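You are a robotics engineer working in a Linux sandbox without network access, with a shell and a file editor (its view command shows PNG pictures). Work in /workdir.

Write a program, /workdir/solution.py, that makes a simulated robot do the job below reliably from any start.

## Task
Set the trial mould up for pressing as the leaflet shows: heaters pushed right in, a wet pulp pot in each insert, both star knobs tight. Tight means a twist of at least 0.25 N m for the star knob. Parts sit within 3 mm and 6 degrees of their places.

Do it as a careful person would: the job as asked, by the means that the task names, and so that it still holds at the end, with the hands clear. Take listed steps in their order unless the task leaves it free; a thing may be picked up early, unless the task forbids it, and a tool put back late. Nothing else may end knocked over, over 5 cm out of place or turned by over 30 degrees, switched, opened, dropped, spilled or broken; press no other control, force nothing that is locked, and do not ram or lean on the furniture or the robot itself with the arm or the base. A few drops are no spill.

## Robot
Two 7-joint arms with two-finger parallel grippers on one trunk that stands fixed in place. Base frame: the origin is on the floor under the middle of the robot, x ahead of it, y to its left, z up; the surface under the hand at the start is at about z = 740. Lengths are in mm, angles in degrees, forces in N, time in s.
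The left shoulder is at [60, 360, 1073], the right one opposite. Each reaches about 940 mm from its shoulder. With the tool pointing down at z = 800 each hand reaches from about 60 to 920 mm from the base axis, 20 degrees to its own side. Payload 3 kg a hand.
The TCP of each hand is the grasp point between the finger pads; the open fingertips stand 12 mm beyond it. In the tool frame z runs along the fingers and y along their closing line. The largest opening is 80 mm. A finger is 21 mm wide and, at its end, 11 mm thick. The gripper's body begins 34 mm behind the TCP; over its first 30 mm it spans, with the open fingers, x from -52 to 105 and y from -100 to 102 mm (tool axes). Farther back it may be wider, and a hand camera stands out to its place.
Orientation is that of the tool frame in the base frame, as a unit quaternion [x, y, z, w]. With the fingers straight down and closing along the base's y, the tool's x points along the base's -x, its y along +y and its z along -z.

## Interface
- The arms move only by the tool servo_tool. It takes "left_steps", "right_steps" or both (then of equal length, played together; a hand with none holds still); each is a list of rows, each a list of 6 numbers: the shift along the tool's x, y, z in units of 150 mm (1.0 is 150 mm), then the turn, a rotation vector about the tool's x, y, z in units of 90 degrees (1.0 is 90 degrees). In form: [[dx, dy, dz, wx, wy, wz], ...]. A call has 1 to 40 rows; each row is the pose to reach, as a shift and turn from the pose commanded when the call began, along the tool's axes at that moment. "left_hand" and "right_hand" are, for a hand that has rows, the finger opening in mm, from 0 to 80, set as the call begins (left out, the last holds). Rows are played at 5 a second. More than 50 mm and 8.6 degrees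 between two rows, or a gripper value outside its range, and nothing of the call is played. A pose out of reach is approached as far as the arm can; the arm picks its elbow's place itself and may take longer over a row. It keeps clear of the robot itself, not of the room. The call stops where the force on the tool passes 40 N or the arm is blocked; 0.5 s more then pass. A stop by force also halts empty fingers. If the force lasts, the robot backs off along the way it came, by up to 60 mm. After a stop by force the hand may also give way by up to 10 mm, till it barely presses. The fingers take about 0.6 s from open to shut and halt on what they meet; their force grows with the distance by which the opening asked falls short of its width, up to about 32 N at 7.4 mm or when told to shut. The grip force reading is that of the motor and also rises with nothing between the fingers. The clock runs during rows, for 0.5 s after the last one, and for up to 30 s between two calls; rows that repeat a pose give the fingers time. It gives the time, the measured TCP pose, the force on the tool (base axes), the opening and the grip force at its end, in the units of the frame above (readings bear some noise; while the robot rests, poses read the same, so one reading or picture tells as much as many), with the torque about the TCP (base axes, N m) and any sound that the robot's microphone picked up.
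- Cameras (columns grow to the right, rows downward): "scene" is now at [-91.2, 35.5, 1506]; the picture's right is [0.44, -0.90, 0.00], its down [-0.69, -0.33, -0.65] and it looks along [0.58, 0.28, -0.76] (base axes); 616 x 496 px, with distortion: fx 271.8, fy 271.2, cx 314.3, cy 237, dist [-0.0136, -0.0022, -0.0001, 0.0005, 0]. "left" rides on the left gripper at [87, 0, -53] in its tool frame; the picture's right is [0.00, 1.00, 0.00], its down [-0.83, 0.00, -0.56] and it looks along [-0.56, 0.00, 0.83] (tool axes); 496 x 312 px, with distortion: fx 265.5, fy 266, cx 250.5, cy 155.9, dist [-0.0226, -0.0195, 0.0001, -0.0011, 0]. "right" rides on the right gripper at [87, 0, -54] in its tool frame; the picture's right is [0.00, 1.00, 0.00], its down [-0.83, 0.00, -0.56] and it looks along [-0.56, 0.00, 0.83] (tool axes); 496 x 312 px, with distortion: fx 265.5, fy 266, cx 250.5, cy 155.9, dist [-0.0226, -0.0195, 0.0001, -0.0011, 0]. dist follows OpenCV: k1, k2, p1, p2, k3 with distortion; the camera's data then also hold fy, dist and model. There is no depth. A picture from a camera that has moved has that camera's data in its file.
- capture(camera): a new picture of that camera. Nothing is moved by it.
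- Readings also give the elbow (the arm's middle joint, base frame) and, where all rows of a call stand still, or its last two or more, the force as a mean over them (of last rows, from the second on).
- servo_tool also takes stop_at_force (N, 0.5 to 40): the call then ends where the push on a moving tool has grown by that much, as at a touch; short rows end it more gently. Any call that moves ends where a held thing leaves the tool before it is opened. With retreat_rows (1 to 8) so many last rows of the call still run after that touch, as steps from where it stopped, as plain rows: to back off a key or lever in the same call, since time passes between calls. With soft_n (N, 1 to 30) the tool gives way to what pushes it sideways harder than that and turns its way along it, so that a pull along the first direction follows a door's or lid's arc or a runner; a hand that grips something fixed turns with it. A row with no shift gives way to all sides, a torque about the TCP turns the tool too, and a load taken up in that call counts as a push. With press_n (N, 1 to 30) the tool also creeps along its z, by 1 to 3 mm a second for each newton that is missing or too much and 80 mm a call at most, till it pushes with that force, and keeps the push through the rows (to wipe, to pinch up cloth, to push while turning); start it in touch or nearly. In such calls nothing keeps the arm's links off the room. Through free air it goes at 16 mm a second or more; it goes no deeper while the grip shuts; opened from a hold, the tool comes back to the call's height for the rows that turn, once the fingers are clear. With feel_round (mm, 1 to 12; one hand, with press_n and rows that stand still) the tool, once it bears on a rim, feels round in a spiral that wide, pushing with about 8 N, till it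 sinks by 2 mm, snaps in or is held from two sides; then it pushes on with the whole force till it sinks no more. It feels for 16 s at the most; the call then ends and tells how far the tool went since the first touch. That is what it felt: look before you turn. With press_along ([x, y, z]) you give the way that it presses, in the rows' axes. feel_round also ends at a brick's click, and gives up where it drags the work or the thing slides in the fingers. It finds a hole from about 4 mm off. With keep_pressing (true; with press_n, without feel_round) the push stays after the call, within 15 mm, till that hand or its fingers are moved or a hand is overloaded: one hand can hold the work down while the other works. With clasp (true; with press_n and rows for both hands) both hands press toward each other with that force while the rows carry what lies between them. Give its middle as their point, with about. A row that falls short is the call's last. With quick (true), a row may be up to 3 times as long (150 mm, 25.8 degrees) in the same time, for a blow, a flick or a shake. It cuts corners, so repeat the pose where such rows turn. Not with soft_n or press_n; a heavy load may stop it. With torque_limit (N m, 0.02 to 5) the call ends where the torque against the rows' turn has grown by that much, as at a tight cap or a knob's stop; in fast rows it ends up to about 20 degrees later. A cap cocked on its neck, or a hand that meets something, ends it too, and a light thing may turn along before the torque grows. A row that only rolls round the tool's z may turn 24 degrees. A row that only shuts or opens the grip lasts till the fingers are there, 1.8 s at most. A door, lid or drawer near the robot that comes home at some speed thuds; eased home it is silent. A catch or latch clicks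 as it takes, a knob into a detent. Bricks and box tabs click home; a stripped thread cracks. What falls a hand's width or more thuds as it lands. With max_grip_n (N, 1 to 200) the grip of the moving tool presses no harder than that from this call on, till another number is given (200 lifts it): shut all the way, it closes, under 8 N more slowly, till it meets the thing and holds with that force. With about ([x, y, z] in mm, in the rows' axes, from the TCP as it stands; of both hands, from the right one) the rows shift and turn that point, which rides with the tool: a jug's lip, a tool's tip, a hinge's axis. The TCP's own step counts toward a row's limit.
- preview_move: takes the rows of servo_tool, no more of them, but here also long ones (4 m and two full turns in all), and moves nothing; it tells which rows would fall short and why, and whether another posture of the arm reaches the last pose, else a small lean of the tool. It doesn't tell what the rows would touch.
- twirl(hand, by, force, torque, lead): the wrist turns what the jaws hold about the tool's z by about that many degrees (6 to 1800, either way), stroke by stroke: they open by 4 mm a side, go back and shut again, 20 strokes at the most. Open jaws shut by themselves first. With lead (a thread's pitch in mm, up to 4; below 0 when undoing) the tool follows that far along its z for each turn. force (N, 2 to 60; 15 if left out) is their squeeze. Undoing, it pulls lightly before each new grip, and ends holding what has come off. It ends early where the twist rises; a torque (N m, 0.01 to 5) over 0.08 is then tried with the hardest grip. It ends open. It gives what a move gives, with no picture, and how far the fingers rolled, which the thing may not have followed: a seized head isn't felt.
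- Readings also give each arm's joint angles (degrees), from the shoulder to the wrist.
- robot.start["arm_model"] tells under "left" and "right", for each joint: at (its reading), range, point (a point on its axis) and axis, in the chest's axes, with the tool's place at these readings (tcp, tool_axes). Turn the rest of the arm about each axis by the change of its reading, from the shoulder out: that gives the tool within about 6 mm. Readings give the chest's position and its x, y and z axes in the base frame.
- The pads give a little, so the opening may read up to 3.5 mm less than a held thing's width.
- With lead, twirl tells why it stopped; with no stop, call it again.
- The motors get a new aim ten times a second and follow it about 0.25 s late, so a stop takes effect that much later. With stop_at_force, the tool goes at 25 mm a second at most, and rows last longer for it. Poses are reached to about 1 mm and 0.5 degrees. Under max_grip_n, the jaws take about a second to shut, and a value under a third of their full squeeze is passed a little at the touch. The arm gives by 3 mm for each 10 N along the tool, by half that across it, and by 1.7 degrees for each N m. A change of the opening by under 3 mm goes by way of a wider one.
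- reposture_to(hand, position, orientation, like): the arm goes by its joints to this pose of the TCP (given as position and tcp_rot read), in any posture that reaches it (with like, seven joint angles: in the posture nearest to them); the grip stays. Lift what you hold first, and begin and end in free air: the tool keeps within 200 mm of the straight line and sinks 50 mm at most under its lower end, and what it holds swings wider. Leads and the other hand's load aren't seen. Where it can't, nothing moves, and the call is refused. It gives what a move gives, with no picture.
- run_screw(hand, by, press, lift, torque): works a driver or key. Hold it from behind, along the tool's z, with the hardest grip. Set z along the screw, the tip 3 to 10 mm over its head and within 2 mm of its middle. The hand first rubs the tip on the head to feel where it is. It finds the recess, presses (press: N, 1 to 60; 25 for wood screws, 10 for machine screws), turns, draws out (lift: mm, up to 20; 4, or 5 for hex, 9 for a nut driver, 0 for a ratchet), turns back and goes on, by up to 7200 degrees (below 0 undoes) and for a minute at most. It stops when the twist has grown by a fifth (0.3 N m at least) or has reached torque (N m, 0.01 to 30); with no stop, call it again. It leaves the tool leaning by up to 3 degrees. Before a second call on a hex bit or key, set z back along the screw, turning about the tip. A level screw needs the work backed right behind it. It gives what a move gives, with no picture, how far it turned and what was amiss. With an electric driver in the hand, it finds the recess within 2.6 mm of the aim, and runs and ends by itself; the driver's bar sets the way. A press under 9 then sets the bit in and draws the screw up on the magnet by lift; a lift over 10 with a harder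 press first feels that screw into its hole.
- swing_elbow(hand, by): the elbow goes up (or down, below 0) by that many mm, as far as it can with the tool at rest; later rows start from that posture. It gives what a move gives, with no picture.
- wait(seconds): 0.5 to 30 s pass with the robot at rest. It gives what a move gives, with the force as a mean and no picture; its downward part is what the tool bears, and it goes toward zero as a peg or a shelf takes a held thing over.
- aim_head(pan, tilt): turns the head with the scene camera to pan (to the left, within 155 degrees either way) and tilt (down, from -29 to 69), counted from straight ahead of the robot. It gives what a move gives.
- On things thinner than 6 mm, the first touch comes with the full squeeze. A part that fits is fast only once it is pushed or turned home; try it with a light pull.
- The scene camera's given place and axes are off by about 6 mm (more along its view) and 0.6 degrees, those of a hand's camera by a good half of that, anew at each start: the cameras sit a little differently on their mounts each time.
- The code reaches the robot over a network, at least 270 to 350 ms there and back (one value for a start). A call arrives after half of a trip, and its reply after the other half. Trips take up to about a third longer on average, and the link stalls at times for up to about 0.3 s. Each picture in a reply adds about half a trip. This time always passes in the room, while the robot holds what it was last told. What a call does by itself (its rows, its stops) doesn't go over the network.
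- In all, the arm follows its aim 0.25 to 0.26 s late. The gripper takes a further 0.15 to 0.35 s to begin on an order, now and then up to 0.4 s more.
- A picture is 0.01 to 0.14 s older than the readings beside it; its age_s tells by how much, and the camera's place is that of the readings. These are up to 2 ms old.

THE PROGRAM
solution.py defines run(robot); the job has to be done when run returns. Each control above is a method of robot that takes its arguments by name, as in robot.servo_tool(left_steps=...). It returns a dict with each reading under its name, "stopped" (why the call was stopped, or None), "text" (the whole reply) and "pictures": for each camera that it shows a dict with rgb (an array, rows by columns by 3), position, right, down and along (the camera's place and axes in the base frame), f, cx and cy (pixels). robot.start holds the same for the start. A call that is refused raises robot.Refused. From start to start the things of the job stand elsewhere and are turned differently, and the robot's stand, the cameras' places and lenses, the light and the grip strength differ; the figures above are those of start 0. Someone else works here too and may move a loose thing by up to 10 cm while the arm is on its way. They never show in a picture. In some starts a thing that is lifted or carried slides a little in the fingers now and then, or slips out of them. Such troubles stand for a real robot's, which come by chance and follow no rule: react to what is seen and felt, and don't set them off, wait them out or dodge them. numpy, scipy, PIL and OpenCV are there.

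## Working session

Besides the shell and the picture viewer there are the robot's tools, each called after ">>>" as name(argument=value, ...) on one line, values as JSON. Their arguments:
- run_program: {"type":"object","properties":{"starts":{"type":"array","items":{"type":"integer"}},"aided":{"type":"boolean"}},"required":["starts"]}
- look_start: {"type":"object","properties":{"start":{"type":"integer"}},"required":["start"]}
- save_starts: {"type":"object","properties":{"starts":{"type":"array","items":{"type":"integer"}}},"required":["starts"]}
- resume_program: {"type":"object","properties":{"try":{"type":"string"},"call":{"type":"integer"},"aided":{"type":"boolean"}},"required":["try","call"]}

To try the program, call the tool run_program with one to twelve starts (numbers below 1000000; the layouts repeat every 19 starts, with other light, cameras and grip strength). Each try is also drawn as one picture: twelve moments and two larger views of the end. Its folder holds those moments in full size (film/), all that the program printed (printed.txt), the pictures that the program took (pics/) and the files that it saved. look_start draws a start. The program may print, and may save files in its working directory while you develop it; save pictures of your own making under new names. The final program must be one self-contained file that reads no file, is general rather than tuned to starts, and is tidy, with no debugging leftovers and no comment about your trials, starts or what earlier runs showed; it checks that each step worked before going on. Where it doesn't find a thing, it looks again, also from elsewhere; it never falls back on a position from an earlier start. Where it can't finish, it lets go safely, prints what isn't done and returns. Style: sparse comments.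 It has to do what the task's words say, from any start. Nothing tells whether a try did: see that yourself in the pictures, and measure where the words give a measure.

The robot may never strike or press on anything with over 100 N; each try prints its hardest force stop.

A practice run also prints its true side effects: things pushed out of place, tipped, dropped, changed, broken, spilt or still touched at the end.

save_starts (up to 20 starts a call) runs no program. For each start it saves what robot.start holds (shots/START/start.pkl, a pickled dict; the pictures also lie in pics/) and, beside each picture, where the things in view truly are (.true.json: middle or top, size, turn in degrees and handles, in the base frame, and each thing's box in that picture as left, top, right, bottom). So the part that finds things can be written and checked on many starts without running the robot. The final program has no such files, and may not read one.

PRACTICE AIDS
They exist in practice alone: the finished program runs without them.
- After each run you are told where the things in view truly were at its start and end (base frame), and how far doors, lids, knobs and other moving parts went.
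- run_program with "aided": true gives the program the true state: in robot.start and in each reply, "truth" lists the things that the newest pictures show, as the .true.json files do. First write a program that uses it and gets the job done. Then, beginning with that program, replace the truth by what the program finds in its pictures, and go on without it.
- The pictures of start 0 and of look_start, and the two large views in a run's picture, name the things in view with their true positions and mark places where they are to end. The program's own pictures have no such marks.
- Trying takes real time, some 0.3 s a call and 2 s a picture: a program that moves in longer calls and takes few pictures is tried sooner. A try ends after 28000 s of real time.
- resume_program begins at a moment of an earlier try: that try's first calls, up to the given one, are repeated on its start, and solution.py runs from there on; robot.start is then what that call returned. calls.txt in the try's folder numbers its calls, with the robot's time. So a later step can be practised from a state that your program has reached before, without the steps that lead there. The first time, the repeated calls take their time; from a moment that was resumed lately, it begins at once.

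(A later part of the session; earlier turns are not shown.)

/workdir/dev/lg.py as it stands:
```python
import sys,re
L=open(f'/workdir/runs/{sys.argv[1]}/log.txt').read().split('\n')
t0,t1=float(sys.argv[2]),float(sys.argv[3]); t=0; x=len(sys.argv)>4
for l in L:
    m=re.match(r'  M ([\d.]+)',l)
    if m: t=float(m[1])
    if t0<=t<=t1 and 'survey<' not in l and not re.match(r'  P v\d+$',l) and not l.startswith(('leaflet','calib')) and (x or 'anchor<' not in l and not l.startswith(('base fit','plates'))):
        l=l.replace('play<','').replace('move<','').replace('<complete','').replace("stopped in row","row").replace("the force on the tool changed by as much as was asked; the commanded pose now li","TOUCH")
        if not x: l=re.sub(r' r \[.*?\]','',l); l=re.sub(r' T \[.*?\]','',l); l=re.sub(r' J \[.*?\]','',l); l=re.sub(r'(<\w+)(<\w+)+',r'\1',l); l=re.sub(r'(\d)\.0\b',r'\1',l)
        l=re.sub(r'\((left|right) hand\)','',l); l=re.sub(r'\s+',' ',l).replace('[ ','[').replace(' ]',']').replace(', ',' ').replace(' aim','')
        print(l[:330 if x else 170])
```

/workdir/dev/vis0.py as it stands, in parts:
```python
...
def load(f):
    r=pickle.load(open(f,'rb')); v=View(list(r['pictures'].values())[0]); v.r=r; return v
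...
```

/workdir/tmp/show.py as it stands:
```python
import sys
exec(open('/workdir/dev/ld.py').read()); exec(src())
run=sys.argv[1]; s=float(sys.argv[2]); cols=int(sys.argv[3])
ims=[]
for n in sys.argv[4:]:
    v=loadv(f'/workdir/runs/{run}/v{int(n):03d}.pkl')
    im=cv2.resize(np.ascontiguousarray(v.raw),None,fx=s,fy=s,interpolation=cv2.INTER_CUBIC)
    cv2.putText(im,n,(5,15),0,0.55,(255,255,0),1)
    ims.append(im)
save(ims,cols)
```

```bash
cd /workdir; python3 dev/lg.py 053_start113 333 545 | cut -c1-220 | head -90
```

```text
 M 334.1 l glide<rise [584.5 169.5 882.9] -131 0 0 d [0. 0.5 -0.2] F [-0.4 -0.2 -0.7] w 80.2 0.1 
 M 339.4 l travel<_t [392. 650. 980.] -0 0 0 d [0. -3.4 0.] F [-0.7 0.2 0.4] w 80.2 0.1 
 P v030 insert [411 434 760] y-1 t0
 P v032 lp pot [510 429 756] y-120 t0
 P v033 r knob [521 -164 749] y146 t0
 P v037 sensor [618 154 759] y52 t19
BENCH [554.4 249.69 0.] -0.1 [('sensor' [613 152 740] 0 0 0) ('insert' [411 433 740] 0 0 0) ('insert' [381 667 740] 0 0 0) ('insert' [398 513 740] 0 0 0) ('pot' [506 688 
STEP 3 sensor (-39 -32 781)
 M 402.3 r travel<_t [400. -500. 980.] -0 0 0 d [0.7 0.6 0.9] F [0.2 -0.1 0.8] w 20.1 0.1 
 M 409.4 l travel<_t [554.4 252.7 915.] -90 0 0 d [-1. -0.3 -0.4] F [0.4 0.3 0.5] w 80.3 0.1 
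 P v042 heater [527 250 764] y-90 t90 d base [555 250 794] y-90 t0
misplaced sensor []
 M 411.7 l travel<_t [579.5 228.6 915.] -90 0 0 d [0.6 0.3 0.3] F [0.2 0.1 0.2] w 80.3 0.1 
 P v043 d base [555 250 794] y-90 t0
misplaced sensor []
 M 414.2 l travel<_t [525. 268.6 915.] -90 0 0 d [-1.2 0.2 0.7] F [0.1 0.1 -0.1] w 80.3 0 
 P v044 heater [527 250 764] y-90 t90 d base [555 250 794] y-90 t0
misplaced sensor []
grasp left sensor [612.89 151.8 768. -180. 24. 0.] 24 175
 M 430 l travel<_t [632.4 151.8 811.9] -180 24 0 d [0.1 0.1 -0.6] F [0.8 -0.5 0.1] w 35.7 0 
 P v045 sensor [618 154 759] y52 t19
lying sensor [(186 0.18) (341 0.25) (12 0.29) (174 0.21)]
 M 435.7 l glide<rise [632.4 151.8 921.9] -180 24 0 d [0.2 0.1 1.1] F [-0.1 0.6 -0.7] w 35.7 0.1 
 P v046 sensor [618 154 759] y52 t19
lying sensor [(-1 0.35) (185 0.34) (172 0.3) (355 0.34)]
SETBACK the sensor isn't where it was
 M 448.3 l travel<_t [419.7 592.5 980.] -21 3 0 d [-0.1 1.8 1.6] F [-0.8 0.2 1.1] w 35.7 0.1 
 M 450 l travel<_t [392. 650. 980.] -0 0 0 d [-0.6 -0.4 0.9] F [-1.1 0.1 -0.2] w 35.7 0.1 
 P v049 heater [527 250 764] y-90 t90 d base [555 250 794] y-90 t0
 P v051 sleeve [670 227 758] y4 t0
 P v053 e rest [661 577 758] y-101 t0
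 P v055 lp pot [501 549 756] y-99 t0
 P v056 cradle [519 -8 752] y-68 t0
BENCH [554.42 249.78 0.] -0.1 [('sensor' [613 154 740] 0 0 0) ('insert' [399 513 740] 0 0 0) ('insert' [411 433 740] 0 0 0) ('insert' [384 666 740] 0 0 0) ('pot' [509 430
STEP 3 sensor (-39 -32 781)
 M 510.5 r travel<_t [400. -500. 980.] -0 0 0 d [0.2 0.8 1.6] F [-0.1 0.6 0.1] w 20.3 0.1 
 M 515.2 l travel<_t [554.4 252.8 915.] -90 0 0 d [0.8 0.5 0.7] F [-0.6 -0.3 0.5] w 79.7 0.1 
 P v059 heater [527 250 764] y-90 t90 d base [555 250 794] y-90 t0
misplaced sensor []
 M 517.5 l travel<_t [579.2 228.4 915.] -90 0 0 d [-0.4 0.7 -1.1] F [0.4 -0.3 1.2] w 79.7 0 
 P v060 d base [555 250 794] y-90 t0
misplaced sensor []
 M 520 l travel<_t [524.5 268.4 915.] -90 0 0 d [-1. 2.3 -0.2] F [0.4 0.6 0.1] w 79.7 0.1 
 P v061 heater [527 250 764] y-90 t90 d base [555 250 794] y-90 t0
misplaced sensor []
grasp left sensor [613.12 154.49 768. -180. 24. 0.] 24 189
 M 534.8 l travel<_t [632.6 154.5 811.9] -180 24 0 d [-0.3 -0.9 -0.4] F [-1.3 0.1 -0.3] w 36 0.1 
 P v062 sensor [618 154 759] y52 t19
lying sensor [(175 0.24) (20 0.22) (175 0.24) (342 0.23)]
 M 540 l glide<rise [632.6 154.5 921.9] -180 24 0 d [0.9 -0.5 0.1] F [0.2 0.5 0.6] w 36 0.1 
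 P v063 sensor [618 154 759] y52 t19
lying sensor [(0 0.35) (179 0.35) (178 0.34) (358 0.33)]
SETBACK the sensor isn't where it was
```

```bash
cd /workdir; python3 dev/lg.py 053_start102 490 580 x | cut -c1-300 | head -70; cat dev/ld.py; cat dev/show.py
```

```text
 M 491.1 l glide<present [504.5 201. 830.4] -90 0 0 d [-0.1 -1.5 -0.4] r [0.1 0.1 -0.1] F [-0.6 -0.1 -5.2] T [-0.01 -0.03 0.03] w 51.5 44.2 J [22 14 -2 143 1 23 -71] 
 M 493.5 l touch<fit_upright<advance [504.5 201. 802.4] -90 0 0 d [1.5 0.6 7.5] r [0.1 0.1 -0.1] F [-0.3 -0.3 -4.5] T [0.01 -0.02 -0.01] w 51.5 43.9 J [22 18 -2 142 1 20 -71] ['row 8 : TOUCH']
 M 495.4 l set_fingers<release<fit_upright [504.5 201. 809.9] -90 0 0 d [0.5 -0.7 0.4] r [0.1 0.1 -0.1] F [-0.4 0.1 -0.3] T [0.0 0.0 -0.01] w 65.8 0.1 J [22 18 -2 142 2 20 -71] 
 M 497.2 l glide<rise [504.5 201. 890.] -90 0 0 d [0.5 1.4 -0.7] r [0.1 0.1 -0.1] F [-0.3 -0.2 0.4] T [0.02 0.03 -0.02] w 65.8 0.0 J [21 5 -2 143 0 32 -71] 
 M 498.2 l anchor<travel<_t<view_base [504.5 201. 890.] -90 0 0 d [0.5 1.3 -0.8] r [0.1 0.1 -0.1] F [0.0 -0.3 0.0] T [0.02 0.0 0.01] w 65.8 0.0 J [21 6 -2 143 0 32 -71] 
 M 500.4 l travel<_t [504.5 235.5 915.] -90 0 0 d [-1.2 1.3 -0.8] r [0.1 0.1 -0.1] F [0.0 0.6 -0.5] T [-0.01 0.01 0.02] w 79.7 0.0 J [19 0 -3 144 0 35 -74] 
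 P v057 heater [477.0 200.0 764.0] y-90 t90 insert [505.0 200.0 800.0] y-62 t0 heater [477.0 264.0 764.0] y-90 t90 d base [505.0 200.0 794.0] y-90 t0
base fit [504.06 201.51 -0.07 -0.26] 0.93 89
misplaced insert [array([-0.05 0.72 0.])]
STEP 6 insert (0.0 64.0 780.0)
grasp left insert [315.18 494.59 770. -90. -0. 0.] 0 3
 M 506.3 l travel<_t [315.2 494.6 818.] -90 0 0 d [-1.2 -0.8 0.8] r [0.1 0.1 -0.2] F [0.1 0.3 -0.4] T [0.01 0.02 0.04] w 71.6 0.0 J [28 -6 -66 174 -33 11 -96] 
 M 507.9 l glide<rise [315.2 494.6 890.] -90 0 0 d [0.2 -1.5 0.6] r [0.2 0. -0.] F [0.0 -0.5 0.3] T [0.02 0.01 -0.02] w 71.6 0.0 J [10 -33 -51 173 -44 38 -88] 
 M 509.2 l anchor<travel<_t<pick [315.2 494.6 890.] -90 0 0 d [0.2 -1.6 0.1] r [0.2 0.2 -0.2] F [0.0 -0.1 0.0] T [0.0 0.0 0.02] w 71.6 0.0 J [6 -30 -46 174 -39 35 -92] 
 M 510.2 l anchor<travel<_t<pick [315.2 494.6 890.] -90 0 0 d [-0.2 -0.6 1.] r [0.1 0.1 -0.2] F [0.2 0.0 -0.1] T [-0.03 0.0 -0.02] w 71.6 0.1 J [6 -30 -46 174 -39 35 -92] 
 M 512.2 l glide<travel [315.2 494.6 818.] -90 0 0 d [0. -1. 0.1] r [0.1 0.1 -0.2] F [0.2 -0.2 -0.4] T [-0.01 0.03 0.0] w 71.6 0.1 J [26 -5 -63 174 -30 10 -98] 
 P v058 insert [317.0 496.0 760.0] y169 t0
sight insert [316.9 497.31 740.] [1.73 2.72 0.] 0.95 [0. 0. 0.]
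grasp left insert [316.9 497.31 770. -90. -0. 0.] 0 4
 M 514.9 l pick<fetch [316.9 497.3 808.4] -90 0 0 d [0.3 -0.6 3.6] r [0.1 0.1 -0.2] F [0.1 -0.3 0.2] T [0.02 -0.03 -0.02] w 71.6 0.1 J [44 -3 -79 174 -25 8 -101] ["left hand out of reach approached as far as the arm can: row 2 (row 2: the arm would meet the robot's body; s"]
 M 516.0 l touch<pick<fetch [316.9 497.3 770.] -90 -0 -0 d [0.1 -0.5 42.] r [-0. -0. -0.] F [-0.5 -0.2 -0.1] T [-0.02 -0.02 0.01] w 71.6 0.1 J [44 -3 -79 174 -25 8 -101] ["left hand out of reach approached as far as the arm can: row 1 (row 1: the arm would meet the robot's body; s"]
SETBACK grasp failed
 M 517.0 l glide<pick [316.9 497.3 818.] -90 0 0 d [-0.2 -1.2 -0.4] r [0.1 0.1 -0.2] F [-0.3 -0.2 -0.7] T [-0.02 -0.01 -0.01] w 71.6 0.0 J [35 -6 -74 173 -35 10 -95] 
grasp left insert [316.9 497.31 770. -120. -0. 0.] 0 23
 M 519.2 l anchor<travel<_t<pick [316.9 497.3 818.] -90 0 0 d [0.4 -0.9 -0.9] r [0.1 0.1 -0.2] F [-0.1 0.2 -0.9] T [-0.01 0.01 -0.04] w 71.6 0.1 J [35 -6 -74 173 -35 11 -95] 
 M 521.5 l travel<_t [316.9 497.3 818.] -120 0 0 d [-0. -0.6 -0.7] r [0. 0. 0.] F [-0.1 0.2 0.0] T [0.0 -0.02 0.01] w 71.6 0.1 J [34 -6 -73 173 -35 11 -124] 
 M 523.1 l glide<rise [316.9 497.3 890.] -120 0 0 d [-1.2 1.3 -0.3] r [0.1 0.1 0.2] F [-0.3 -0.1 0.6] T [0.02 -0.02 0.0] w 71.6 0.1 J [13 -34 -55 172 -47 39 -117] 
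 M 524.6 l anchor<travel<_t<pick [316.9 497.3 890.] -120 0 0 d [-0. -0.4 1.] r [0.1 0.1 0.2] F [-0.1 0.2 0.1] T [0.0 -0.01 -0.01] w 71.6 0.2 J [2 -28 -41 174 -34 33 -125] 
 M 525.6 l anchor<travel<_t<pick [316.9 497.3 890.] -120 0 0 d [0.1 -0.1 1.1] r [0. 0.2 0.1] F [0.6 -0.3 0.3] T [-0.02 0.03 0.01] w 71.6 0.1 J [2 -28 -41 174 -34 33 -125] 
 M 527.6 l glide<travel [316.9 497.3 818.] -120 0 0 d [0.4 0.2 -0.4] r [0. 0. 0.1] F [-0.5 -0.3 -0.2] T [0.02 0.01 0.01] w 71.6 0.1 J [24 -4 -60 174 -25 9 -131] 
 P v059 insert [317.0 496.0 760.0] y169 t0
sight insert [317.81 497.98 740.] [0.91 0.67 0.] 0.88 [0. 0. 0.]
grasp left insert [317.81 497.98 770. -120. -0. 0.] 0 24
 M 531.1 l pick<fetch [317.8 498. 808.4] -120 0 0 d [-0.4 0.2 2.4] r [0. 0. 0.1] F [0.7 -0.1 -1.0] T [0.0 0.0 0.03] w 71.6 0.1 J [49 -2 -82 174 -16 7 -138] 
 M 532.1 l touch<pick<fetch [317.8 498. 770.] -120 0 0 d [-0.2 0.2 40.8] r [0. 0.2 0.1] F [0.2 -0.4 -0.2] T [0.04 0.01 0.01] w 71.6 0.0 J [49 -2 -82 174 -16 7 -137] ['left hand out of reach approached as far as the arm can: row 1 (row 1: joint 4 at its end (1 is at the should']
SETBACK grasp failed
 M 533.6 l glide<pick [317.8 498. 818.] -120 0 0 d [0.5 -0.6 -1.] r [-0.2 0.1 0.2] F [0.5 -0.1 1.0] T [0.03 0.02 0.02] w 71.6 0.1 J [36 -5 -74 173 -31 10 -127] 
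grasp left insert [317.81 497.98 770. -60. -0. 0.] 0 45
 M 536.7 l anchor<travel<_t<pick [317.8 498. 818.] -120 0 0 d [0.4 0.1 -0.5] r [-0.2 0.1 0.2] F [0.1 1.2 0.3] T [-0.03 0.01 -0.03] w 71.6 0.1 J [34 -6 -73 173 -32 11 -127] 
 M 539.8 l travel<_t [317.8 498. 818.] -60 0 0 d [-0.6 1.7 0.] r [-0.2 -0. 0.1] F [0.1 -0.8 -0.6] T [-0.03 0.0 -0.01] w 71.6 0.1 J [24 -4 -60 174 -23 9 -73] 
 M 541.5 l glide<rise [317.8 498. 890.] -60 0 0 d [0.2 0.1 -0.9] r [0. 0. -0.] F [-0.3 0.3 0.5] T [-0.01 0.0 -0.01] w 71.6 0.1 J [8 -31 -49 173 -41 36 -61] 
 M 542.9 l anchor<travel<_t<pick [317.8 498. 890.] -60 0 0 d [0.6 0.1 -1.1] r [-0.2 0.1 -0.] F [0.5 -0.9 0.1] T [-0.02 0.01 -0.06] w 71.6 0.0 J [0 -27 -39 174 -32 32 -67] 
 M 543.9 l anchor<travel<_t<pick [317.8 498. 890.] -60 0 0 d [0.6 0. -1.] r [-0.2 -0. -0.] F [0.6 -0.3 0.8] T [0.01 -0.02 -0.01] w 71.6 0.2 J [0 -27 -39 174 -32 33 -67] 
 M 546.0 l glide<travel [317.8 498. 818.] -60 0 0 d [-1.1 -0.3 -0.3] r [-0.2 -0. -0.] F [0.0 0.2 0.2] T [-0.05 -0.01 0.01] w 71.6 0.0 J [18 -4 -53 174 -20 9 -75] 
 P v060 insert [317.0 496.0 760.0] y169 t0
sight insert [315.49 498.2 740.] [-2.32 0.22 0.] 0.93 [0. 0. 0.]
grasp left insert [315.49 498.2 770. -60. -0. 0.] 0 48
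 M 550.0 l pick<fetch [315.5 498.2 808.4] -60 0 0 d [1.4 0.4 2.4] r [-0.2 0.1 -0.] F [0.0 -0.1 -0.6] T [-0.02 -0.03 -0.04] w 71.6 0.1 J [45 -2 -80 174 -19 7 -76] 
 M 551.0 l touch<pick<fetch [315.5 498.2 770.] -60 0 0 d [1.4 0.3 40.8] r [-0.2 -0. -0.] F [0.0 0.6 0.2] T [0.03 0.02 -0.01] w 71.6 0.0 J [45 -2 -80 174 -19 7 -76] ["left hand out of reach approached as far as the arm can: row 1 (row 1: the arm would meet the robot's body; s"]
SETBACK grasp failed
 M 552.0 l glide<pick [315.5 498.2 818.] -60 0 0 d [-1.5 -1.2 -0.1] r [0.1 0.1 0.3] F [-0.7 0.3 -0.1] T [-0.04 -0.01 0.0] w 71.6 0.1 J [32 -6 -71 173 -35 11 -65] 
grasp left insert [315.49 498.2 770. -30. -0. 0.] 0 69
 M 555.1 l anchor<travel<_t<pick [315.5 498.2 818.] -60 0 0 d [0.7 -0.8 0.4] r [0. 0. -0.] F [0.0 -1.0 0.1] T [0.04 0.0 -0.01] w 71.6 0.1 J [33 -6 -72 173 -34 11 -65] 
 M 557.4 l travel<_t [315.5 498.2 818.] -30 0 0 d [0.5 -0.4 -0.9] r [-0.1 0.3 0.1] F [0.5 0.8 1.1] T [0.0 0.02 0.0] w 71.6 0.1 J [28 -5 -65 174 -29 10 -39] 
 M 559.0 l glide<rise [315.5 498.2 890.] -30 0 0 d [-0.1 -0.5 -0.4] r [0.1 0.1 -0.] F [-0.6 -0.6 -0.1] T [0.02 -0.03 -0.01] w 71.6 0.1 J [9 -32 -50 173 -43 37 -30] 
 M 560.3 l anchor<travel<_t<pick [315.5 498.2 890.] -30 0 0 d [-0.3 0. -0.6] r [0. 0.1 -0.] F [0.4 -0.2 -1.3] T [0.02 -0.02 0.01] w 71.6 0.0 J [3 -29 -43 174 -36 34 -34] 
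 M 561.4 l anchor<travel<_t<pick [315.5 498.2 890.] -30 0 0 d [-0.3 0. -0.5] r [0. 0.1 -0.] F [0.5 0.3 -0.7] T [0.0 -0.05 0.0] w 71.6 0.1 J [3 -29 -43 174 -36 34 -34] 
 M 563.4 l glide<travel [315.5 498.2 818.] -30 0 0 d [-1.8 0.1 -0.2] r [0. 0.1 -0.] F [-0.1 0.9 0.3] T [-0.02 0.0 0.01] w 71.6 0.0 J [22 -5 -59 174 -26 10 -41] 
 P v061 insert [317.0 496.0 760.0] y169 t0
sight insert [314.37 497.42 740.] [-1.12 -0.78 0.] 0.91 [0. 0. 0.]
grasp left insert [314.37 497.42 770. -30. -0. 0.] 0 70
 M 567.7 l pick<fetch [314.4 497.4 808.4] -30 0 0 d [0.3 -0.1 3.8] r [0. 0.1 -0.] F [0.0 0.2 -0.3] T [-0.01 0.03 -0.01] w 71.6 0.0 J [38 -4 -74 174 -26 8 -41] ["left hand out of reach approached as far as the arm can: row 2 (row 2: the arm would meet the robot's body; s"]
 M 568.7 l touch<pick<fetch [314.4 497.4 770.] -30 -0 -0 d [0.3 -0.2 42.3] r [-0. 0. 0.] F [-0.5 -0.2 -0.1] T [-0.01 -0.01 0.01] w 71.6 0.0 J [37 -4 -74 174 -26 8 -41] ["left hand out of reach approached as far as the arm can: row 1 (row 1: the arm would meet the robot's body; s"]
SETBACK grasp failed
 M 570.0 l glide<pick [314.4 497.4 818.] -30 0 0 d [0.3 -0.4 1.2] r [0.1 0.1 -0.] F [-0.2 0.1 -0.3] T [0.0 -0.03 -0.01] w 71.6 0.1 J [31 -6 -70 173 -34 11 -35] 
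grasp left insert [314.37 497.42 770. -90. 12. 0.] 12 72
 M 573.2 l anchor<travel<_t<pick [314.4 497.4 818.] -30 0 0 d [0.4 -0. 1.2] r [0. 0.1 -0.] F [-0.7 0.1 0.4] T [-0.02 0.02 -0.01] w 71.6 0.0 J [31 -6 -70 173 -34 11 -36] 
 M 574.7 l travel<_t [314.4 507.4 817.] -90 12 0 d [0.8 -9.8 -0.2] r [10.1 5.2 53.9] F [0.2 -0.3 -0.2] T [-0.01 -0.02 0.0] w 71.6 0.0 J [34 -6 -74 174 -32 9 -44] ["left hand out of reach approached as far as the arm can: row 3 (row 3: the arm would meet the robot's body; s"]
SETBACK the left arm stopped: it fell short
 M 576.1 l glide<rise [315.2 497.6 866.8] -36 1 -0 d [-0.9 1.7 -0.3] r [0.1 -0. 0.1] F [0.4 0.2 -0.2] T [-0.01 0.0 0.01] w 71.6 0.0 J [14 -26 -58 173 -47 30 -34] 
import pickle,sys,glob,time
def src(*n): return ''.join(open(f).read() for f in sorted(glob.glob('/workdir/src/*.py')) if not n or f.split('/')[-1][0] in n)
class _D:
    def log(s,*a):
        if VERB: print(*a)
VERB=False
DBG=_D()
def loadv(f,mount=None,tint=None):
    d=pickle.load(open(f,'rb')); pic=dict(d['pic']); pic['rgb']=cv2.imdecode(np.frombuffer(pic['rgb'],np.uint8),1)[:,:,::-1]
    p,R=d['measured']; a,A=d['aim'][:2]; t=0.7 if d['anchored'] and norm(p-a)<4 else 1
    v=View(pic,a+t*(p-a),turn(t*rotvec(R@A.T))@A,d['width'],d['mount'] if mount is None else mount); v.d=d; v.truth=d['truth']; v.hand=d['hand']; v.raw=pic['rgb']; v.file=f
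    if hasattr(v,'set_tint'): v.set_tint(d['tint'] if tint is None else tint)
    return v
def draw(v,P,s=3,col=(255,0,0),im=None):
    if im is None: im=cv2.resize(np.ascontiguousarray(v.raw),None,fx=s,fy=s,interpolation=cv2.INTER_CUBIC)
    for u in v.project(P): cv2.circle(im,tuple(np.round((np.clip(u,-99,999)+.5)*s*16-8).astype(int).tolist()),16,col,-1,cv2.LINE_AA,4)
    return im
def save(ims,cols=2,out='/workdir/tmp/m.png'):
    H=max(i.shape[0] for i in ims); W=max(i.shape[1] for i in ims); M=np.zeros(((len(ims)+cols-1)//cols*H,cols*W,3),np.uint8)
    for k,im in enumerate(ims): M[k//cols*H:k//cols*H+im.shape[0],k%cols*W:k%cols*W+im.shape[1]]=im
    cv2.imwrite(out,M[:,:,::-1])
def survey(run,n=12):
    V=[loadv(f,NOMINAL_MOUNT) for f in sorted(glob.glob(f'/workdir/runs/{run}/v*.pkl'))[:n]]
    for h in('left','right'):
        W=[v for v in V if v.hand==h]; m=calibrate(W)
        for v in W: v.place(m)
        t=table_tint(W)
        for v in W: v.set_tint(t); v.mount=m; v.tint=t
    T=[]
    for v in V:
        for t in v.truth or []:
            if not any(t['name']==u['name'] and norm(vec(*t['centre'])-u['centre'])<6 for u in T): T.append(t)
    return V,T
def cached(run):
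    import os
    f=f'/workdir/tmp/sv_{run}.pkl'
    if not os.path.exists(f): pickle.dump(survey(run),open(f,'wb'))
    return pickle.load(open(f,'rb'))
import sys
exec(open('/workdir/dev/ld.py').read()); exec(src())
ims=[]
for a in sys.argv[3:]:
    r,n=a.split(':'); v=loadv(glob.glob(f'/workdir/runs/{r.split("_")[0]}_start{r.split("_")[1]}/v{int(n):03d}.pkl')[0])
    s=float(sys.argv[1]); im=cv2.resize(np.ascontiguousarray(v.raw),None,fx=s,fy=s,interpolation=cv2.INTER_CUBIC)
    cv2.putText(im,a,(5,15),0,0.55,(255,255,0),1); ims.append(im)
save(ims,int(sys.argv[2]))
```

```bash
cd /workdir; python3 dev/lg.py 053_start102 576 700 x | cut -c1-260 | grep -v "^  *P v0[67]" | head -60; grep -h BENCH runs/053_start102/log.txt | head -1 | cut -c1-900; ls shots | head -30; python3 -c "
import pickle,glob
d=pickle.load(open(sorted(glob.glob('shots/*/start.pkl'))[0],'rb'))
import pprint; pprint.pprint(d['arm_model']['left'],width=200)"
```

```text
 M 576.1 l glide<rise [315.2 497.6 866.8] -36 1 -0 d [-0.9 1.7 -0.3] r [0.1 -0. 0.1] F [0.4 0.2 -0.2] T [-0.01 0.0 0.01] w 71.6 0.0 J [14 -26 -58 173 -47 30 -34] 
 M 577.2 l anchor<travel<_t<park [315.2 497.6 866.8] -36 1 -0 d [0.5 -0.4 -0.2] r [-0. 0. 0.1] F [0.5 -0.5 -0.3] T [-0.03 0.03 0.0] w 71.6 0.1 J [14 -26 -58 173 -47 29 -34] 
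 M 579.8 l travel<_t [392. 650. 980.] -0 0 0 d [-0.7 -0.8 1.4] r [0. 0. -0.2] F [-0.4 0.3 -0.6] T [0.03 -0.02 -0.02] w 71.6 0.0 J [19 -21 -60 145 -25 49 -23] 
base fit [504.15 199.84 0.08 -0.02] 0.92 467
plates [(array([646. 468. 778.]) np.float64(0.85) array([-90. 0. -0.])) (array([646. 468. 778.]) np.float64(0.84) array([-90. 0. -0.])) (array([646. 468. 778.]) np.float64(0.85) array([-90. 0. -0.])) (array([646. 468. 778.]) np.float64(0.85) array([-90. 0. -0.
BENCH [504.15 199.84 0.] 0.1 [('insert' [317.0 497.0 740.0] 0 0 0) ('pot' [481.0 402.0 740.0] 0 0 0) ('pot' [484.0 518.0 740.0] 0 0 0) ('pot' [454.0 651.0 740.0] 0 0 0) ('sleeve' [567.0 17.0 740.0] 0 0 0) ('sleeve' [318.0 50.0 740.0] 0 0 0) ('r knob' [463.0 -2
STEP 6 insert (0.0 64.0 780.0)
 M 638.1 r anchor<travel<_t<park [381.9 -40. 977.2] 0 -34 0 d [0.4 0.6 -1.1] r [0.2 -0. -0.2] F [0.1 -0.9 0.0] T [0.02 0.0 0.01] w 20.7 0.0 J [21 7 16 124 18 78 29] 
 M 643.1 r travel<_t [400. -500. 980.] -0 0 0 d [0.1 -1.6 -1.7] r [0. 0.1 0.] F [-0.4 -0.3 -0.3] T [0.0 -0.01 -0.01] w 20.7 0.1 J [-3 -26 -20 158 -12 47 -13] 
 M 648.2 l travel<_t [504. 298.8 915.] -90 0 0 d [-0. 0.2 1.2] r [0.1 0.1 -0.2] F [0.0 -0.9 -0.5] T [-0.01 0.01 -0.04] w 79.6 0.1 J [5 -2 3 147 0 35 -82] 
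base fit [504.18 200.58 0. 0.02] 0.95 106
misplaced insert []
 M 650.5 l travel<_t [529.1 274.1 915.] -90 0 0 d [1.3 0.1 0.4] r [0. 0. -0.2] F [-0.9 0.2 1.4] T [0.03 0.0 0.01] w 79.6 0.1 J [6 3 4 141 0 36 -80] 
base fit [505.35 199.99 -0.04 -0.5] 0.98 105
misplaced insert []
 M 652.9 l travel<_t [474.6 314.1 915.] -90 0 0 d [0.3 1.4 0.] r [0.1 -0.1 -0.] F [0.4 -0.2 -0.5] T [-0.02 -0.02 0.0] w 79.6 0.1 J [4 -6 2 152 0 34 -84] 
base fit [504.81 201.23 0.06 -0.48] 0.94 103
misplaced insert []
grasp left insert [316.62 497.03 770. -90. 12. 0.] 12 74
 M 659.5 l travel<_t [316.6 507. 817.] -90 12 0 d [0.3 0.8 -0.8] r [-0.3 -0.1 0.2] F [0.4 -0.4 -0.3] T [0.01 0.02 0.0] w 71.7 0.1 J [-14 -1 -16 169 30 21 -148] 
sight insert [316.83 497.96 740.] [0.22 0.93 0.] 0.98 [0. 0. 0.]
grasp left insert [316.83 497.96 770. -90. 12. 0.] 12 73
 M 663.1 l pick<fetch [316.8 505.9 807.6] -90 12 0 d [0.7 -0.2 -0.6] r [-0.2 -0.1 0.2] F [-0.2 -0.3 -0.2] T [-0.02 0.02 -0.02] w 71.7 0.0 J [-13 1 -15 168 35 20 -151] 
 M 665.8 l touch<pick<fetch [316.8 498. 770.] -90 12 0 d [-0.6 0.3 -0.7] r [-0.2 -0.2 0.1] F [0.1 0.3 -0.6] T [0.0 0.03 -0.01] w 71.7 0.0 J [-14 11 -8 164 55 16 -167] 
 M 667.9 l grip<pick<fetch [316.8 498. 770.] -90 12 0 d [-0.4 0.3 -0.9] r [-0.2 -0.2 0.1] F [-0.8 0.4 -0.2] T [0.0 0.03 -0.01] w 50.7 44.0 J [-14 12 -8 164 55 16 -167] 
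set down insert [392. 400. 769.37 -45. 12. 0.] [392.17 399.83 740.] -45.0 0.0
 M 672.9 l travel<_t [392. 400. 814.4] -45 12 0 d [-0.1 -0.4 0.5] r [-0.1 0.1 0.1] F [0.1 0.2 0.0] T [0.01 -0.01 0.01] w 0.0 27.7 J [2 4 0 164 69 9 -111] ['row 11 : the held thing left the tool; the commanded pose is now the measured one']
SETBACK the insert slipped from the fingers
 M 674.3 l glide<rise [391.9 399.6 864.9] -45 12 -0 d [1.5 1.4 -0.3] r [0. -0. -0.] F [-1.0 0.5 0.5] T [-0.01 -0.06 -0.02] w 0.0 26.7 J [-3 -10 -1 170 37 15 -84] 
 M 675.4 l anchor<travel<_t<park [391.9 399.6 864.9] -45 12 -0 d [-0.2 0.8 -1.6] r [0. -0. -0.1] F [0.5 -0.9 0.9] T [0.0 0.0 0.01] w 0.0 27.2 J [-3 -10 -1 170 37 15 -84] 
 M 678.7 l travel<_t [392. 650. 980.] -0 0 0 d [0.5 -1.4 -0.1] r [-0.1 0. 0.] F [0.1 1.0 0.1] T [0.05 0.0 0.04] w 0.0 26.8 J [-34 -11 -7 146 -2 45 -40] 
 P v080 block [395.0 -210.0 749.0] y-90 t0
BENCH [504.39 199.91   0.  ] -0.0 [('heater', [381.0, -23.0, 764.0], -3, 0, 0), ('heater', [377.0, -81.0, 764.0], -3, 0, 0), ('heater', [374.0, -138.0, 764.0], -5, 0, 0), ('sensor', [518.0, -148.0, 740.0], 0, 0, 0), ('insert', [366.0, 368.0, 740.0], 0, 0, 0), ('insert', [327.0, 664.0, 740.0], 0, 0, 0), ('insert', [316.0, 499.0, 740.0], 0, 0, 0), ('pot', [454.0, 651.0, 740.0], 0, 0, 0), ('pot', [480.0, 402.0, 740.0], 0, 0, 0), ('pot', [482.0, 517.0, 740.0], 0, 0, 0), ('sleeve', [354.0, 214.0, 740.0], 0, 0, 0), ('sleeve', [317.0, 50.0, 740.0], 0, 0, 0), ('r knob', [464.0, -239.0, 740.0], 0, 0, 0), ('r knob', [574.0, -265.0, 740.0], 0, 0, 0), (' plate', [646.0, 468.0, 779.0], -90, 0, -1)]
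0
1
10
11
12
13
14
15
16
17
18
2
3
4
5
6
7
8
9Traceback (most recent call last):
  File "<string>", line 4, in <module>
    import pprint; pprint.pprint(d['arm_model']['left'],width=200)
                                 ~^^^^^^^^^^^^^
KeyError: 'arm_model'
```

```bash
cd /workdir; python3 dev/show.py 1.6 2 053_113:45 053_113:46 053_113:37 053_113:62
```

```text
(no output)
```

View /workdir/tmp/m.png

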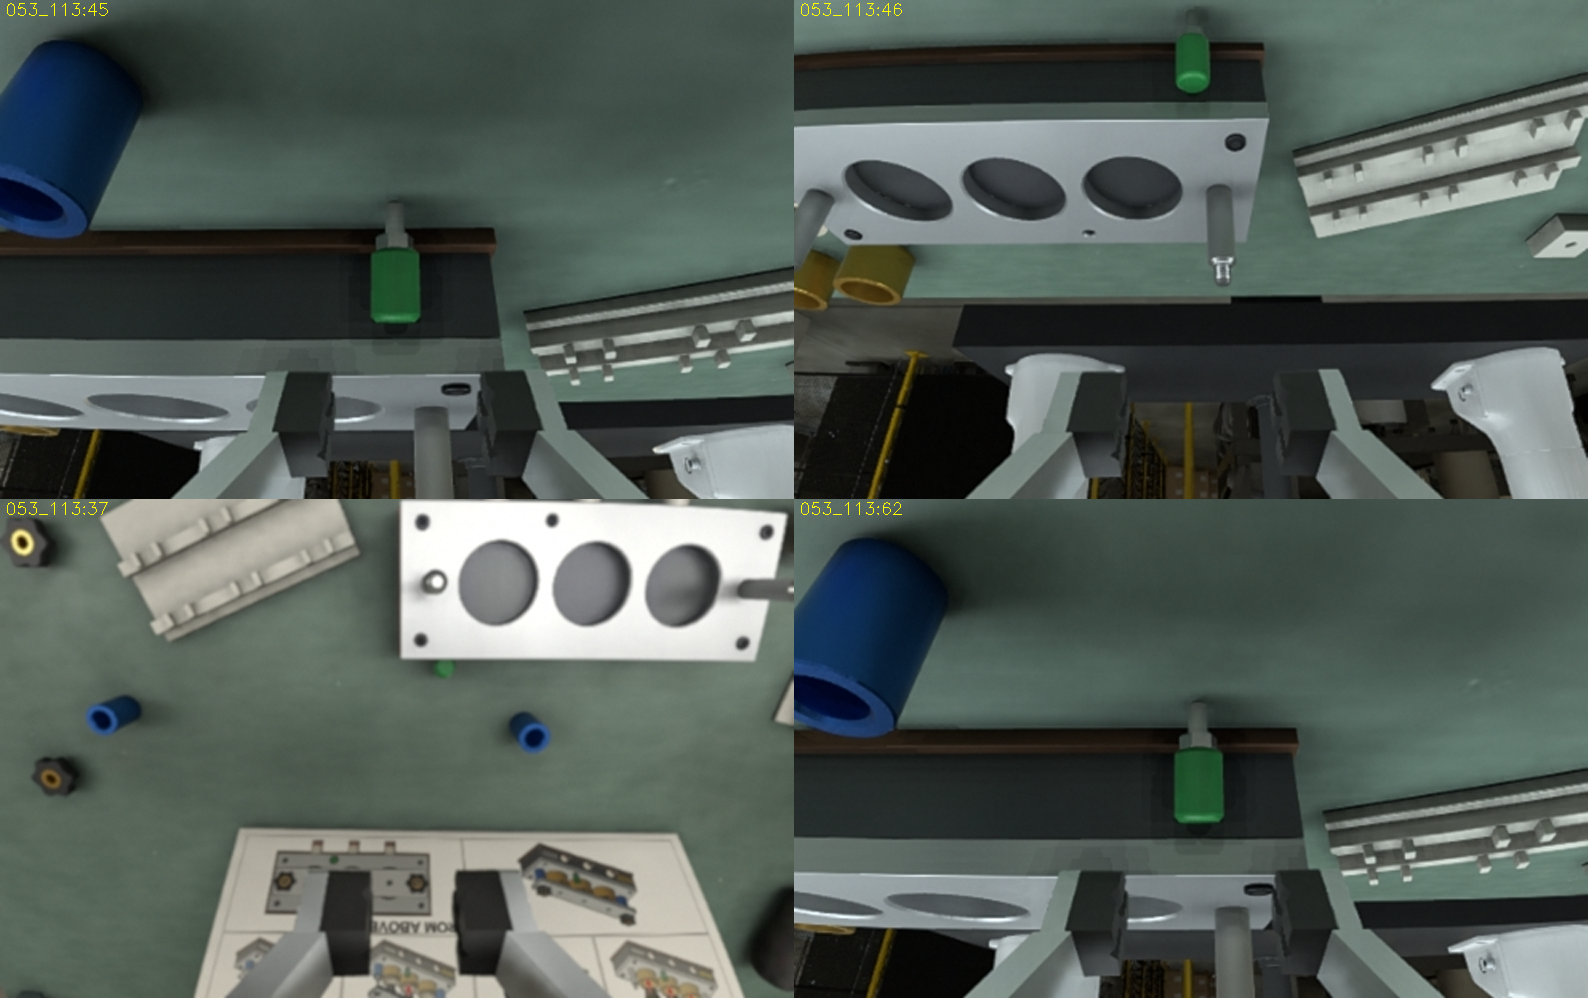

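```bash
cd /workdir; grep -rl "arm_model" --include=* . 2>/dev/null | grep -v "^./runs/.*v[0-9]*.pkl" | head; python3 -c "
import pickle,glob
d=pickle.load(open('shots/7/start.pkl','rb')); print(d.keys())"; ls runs | grep -E "start(7|26|45|64|83|102)$"; ls start0 start0/*
```

```text
./dev/lib0.py
./dev/ex18.py
./dev/lib1.py
./dev/ex1.py
./dev/ex16.py
./tmp/kin.py
./runs/008_start8/solution.py
./runs/011_start8/solution.py
./runs/019_start29/solution.py
./runs/016_start27/solution.py
dict_keys(['stopped', 'text', 'clock', 'left_position', 'left_tcp_rot', 'left_contact_force', 'left_wrist_torque', 'left_gripper_width', 'left_gripper_force', 'left_joint angles', 'left_elbow', 'right_position', 'right_tcp_rot', 'right_contact_force', 'right_wrist_torque', 'right_gripper_width', 'right_gripper_force', 'right_joint angles', 'right_elbow', 'chest position', 'chest axes', 'head pan, tilt', 'pictures'])
019_start26
020_start26
029_start26
044_start26
045_start26
050_start83
051_start83
053_start102
start0:
pics

start0/pics:
000_left.json
000_left.png
000_right.json
000_right.png
000_scene.json
000_scene.png
```

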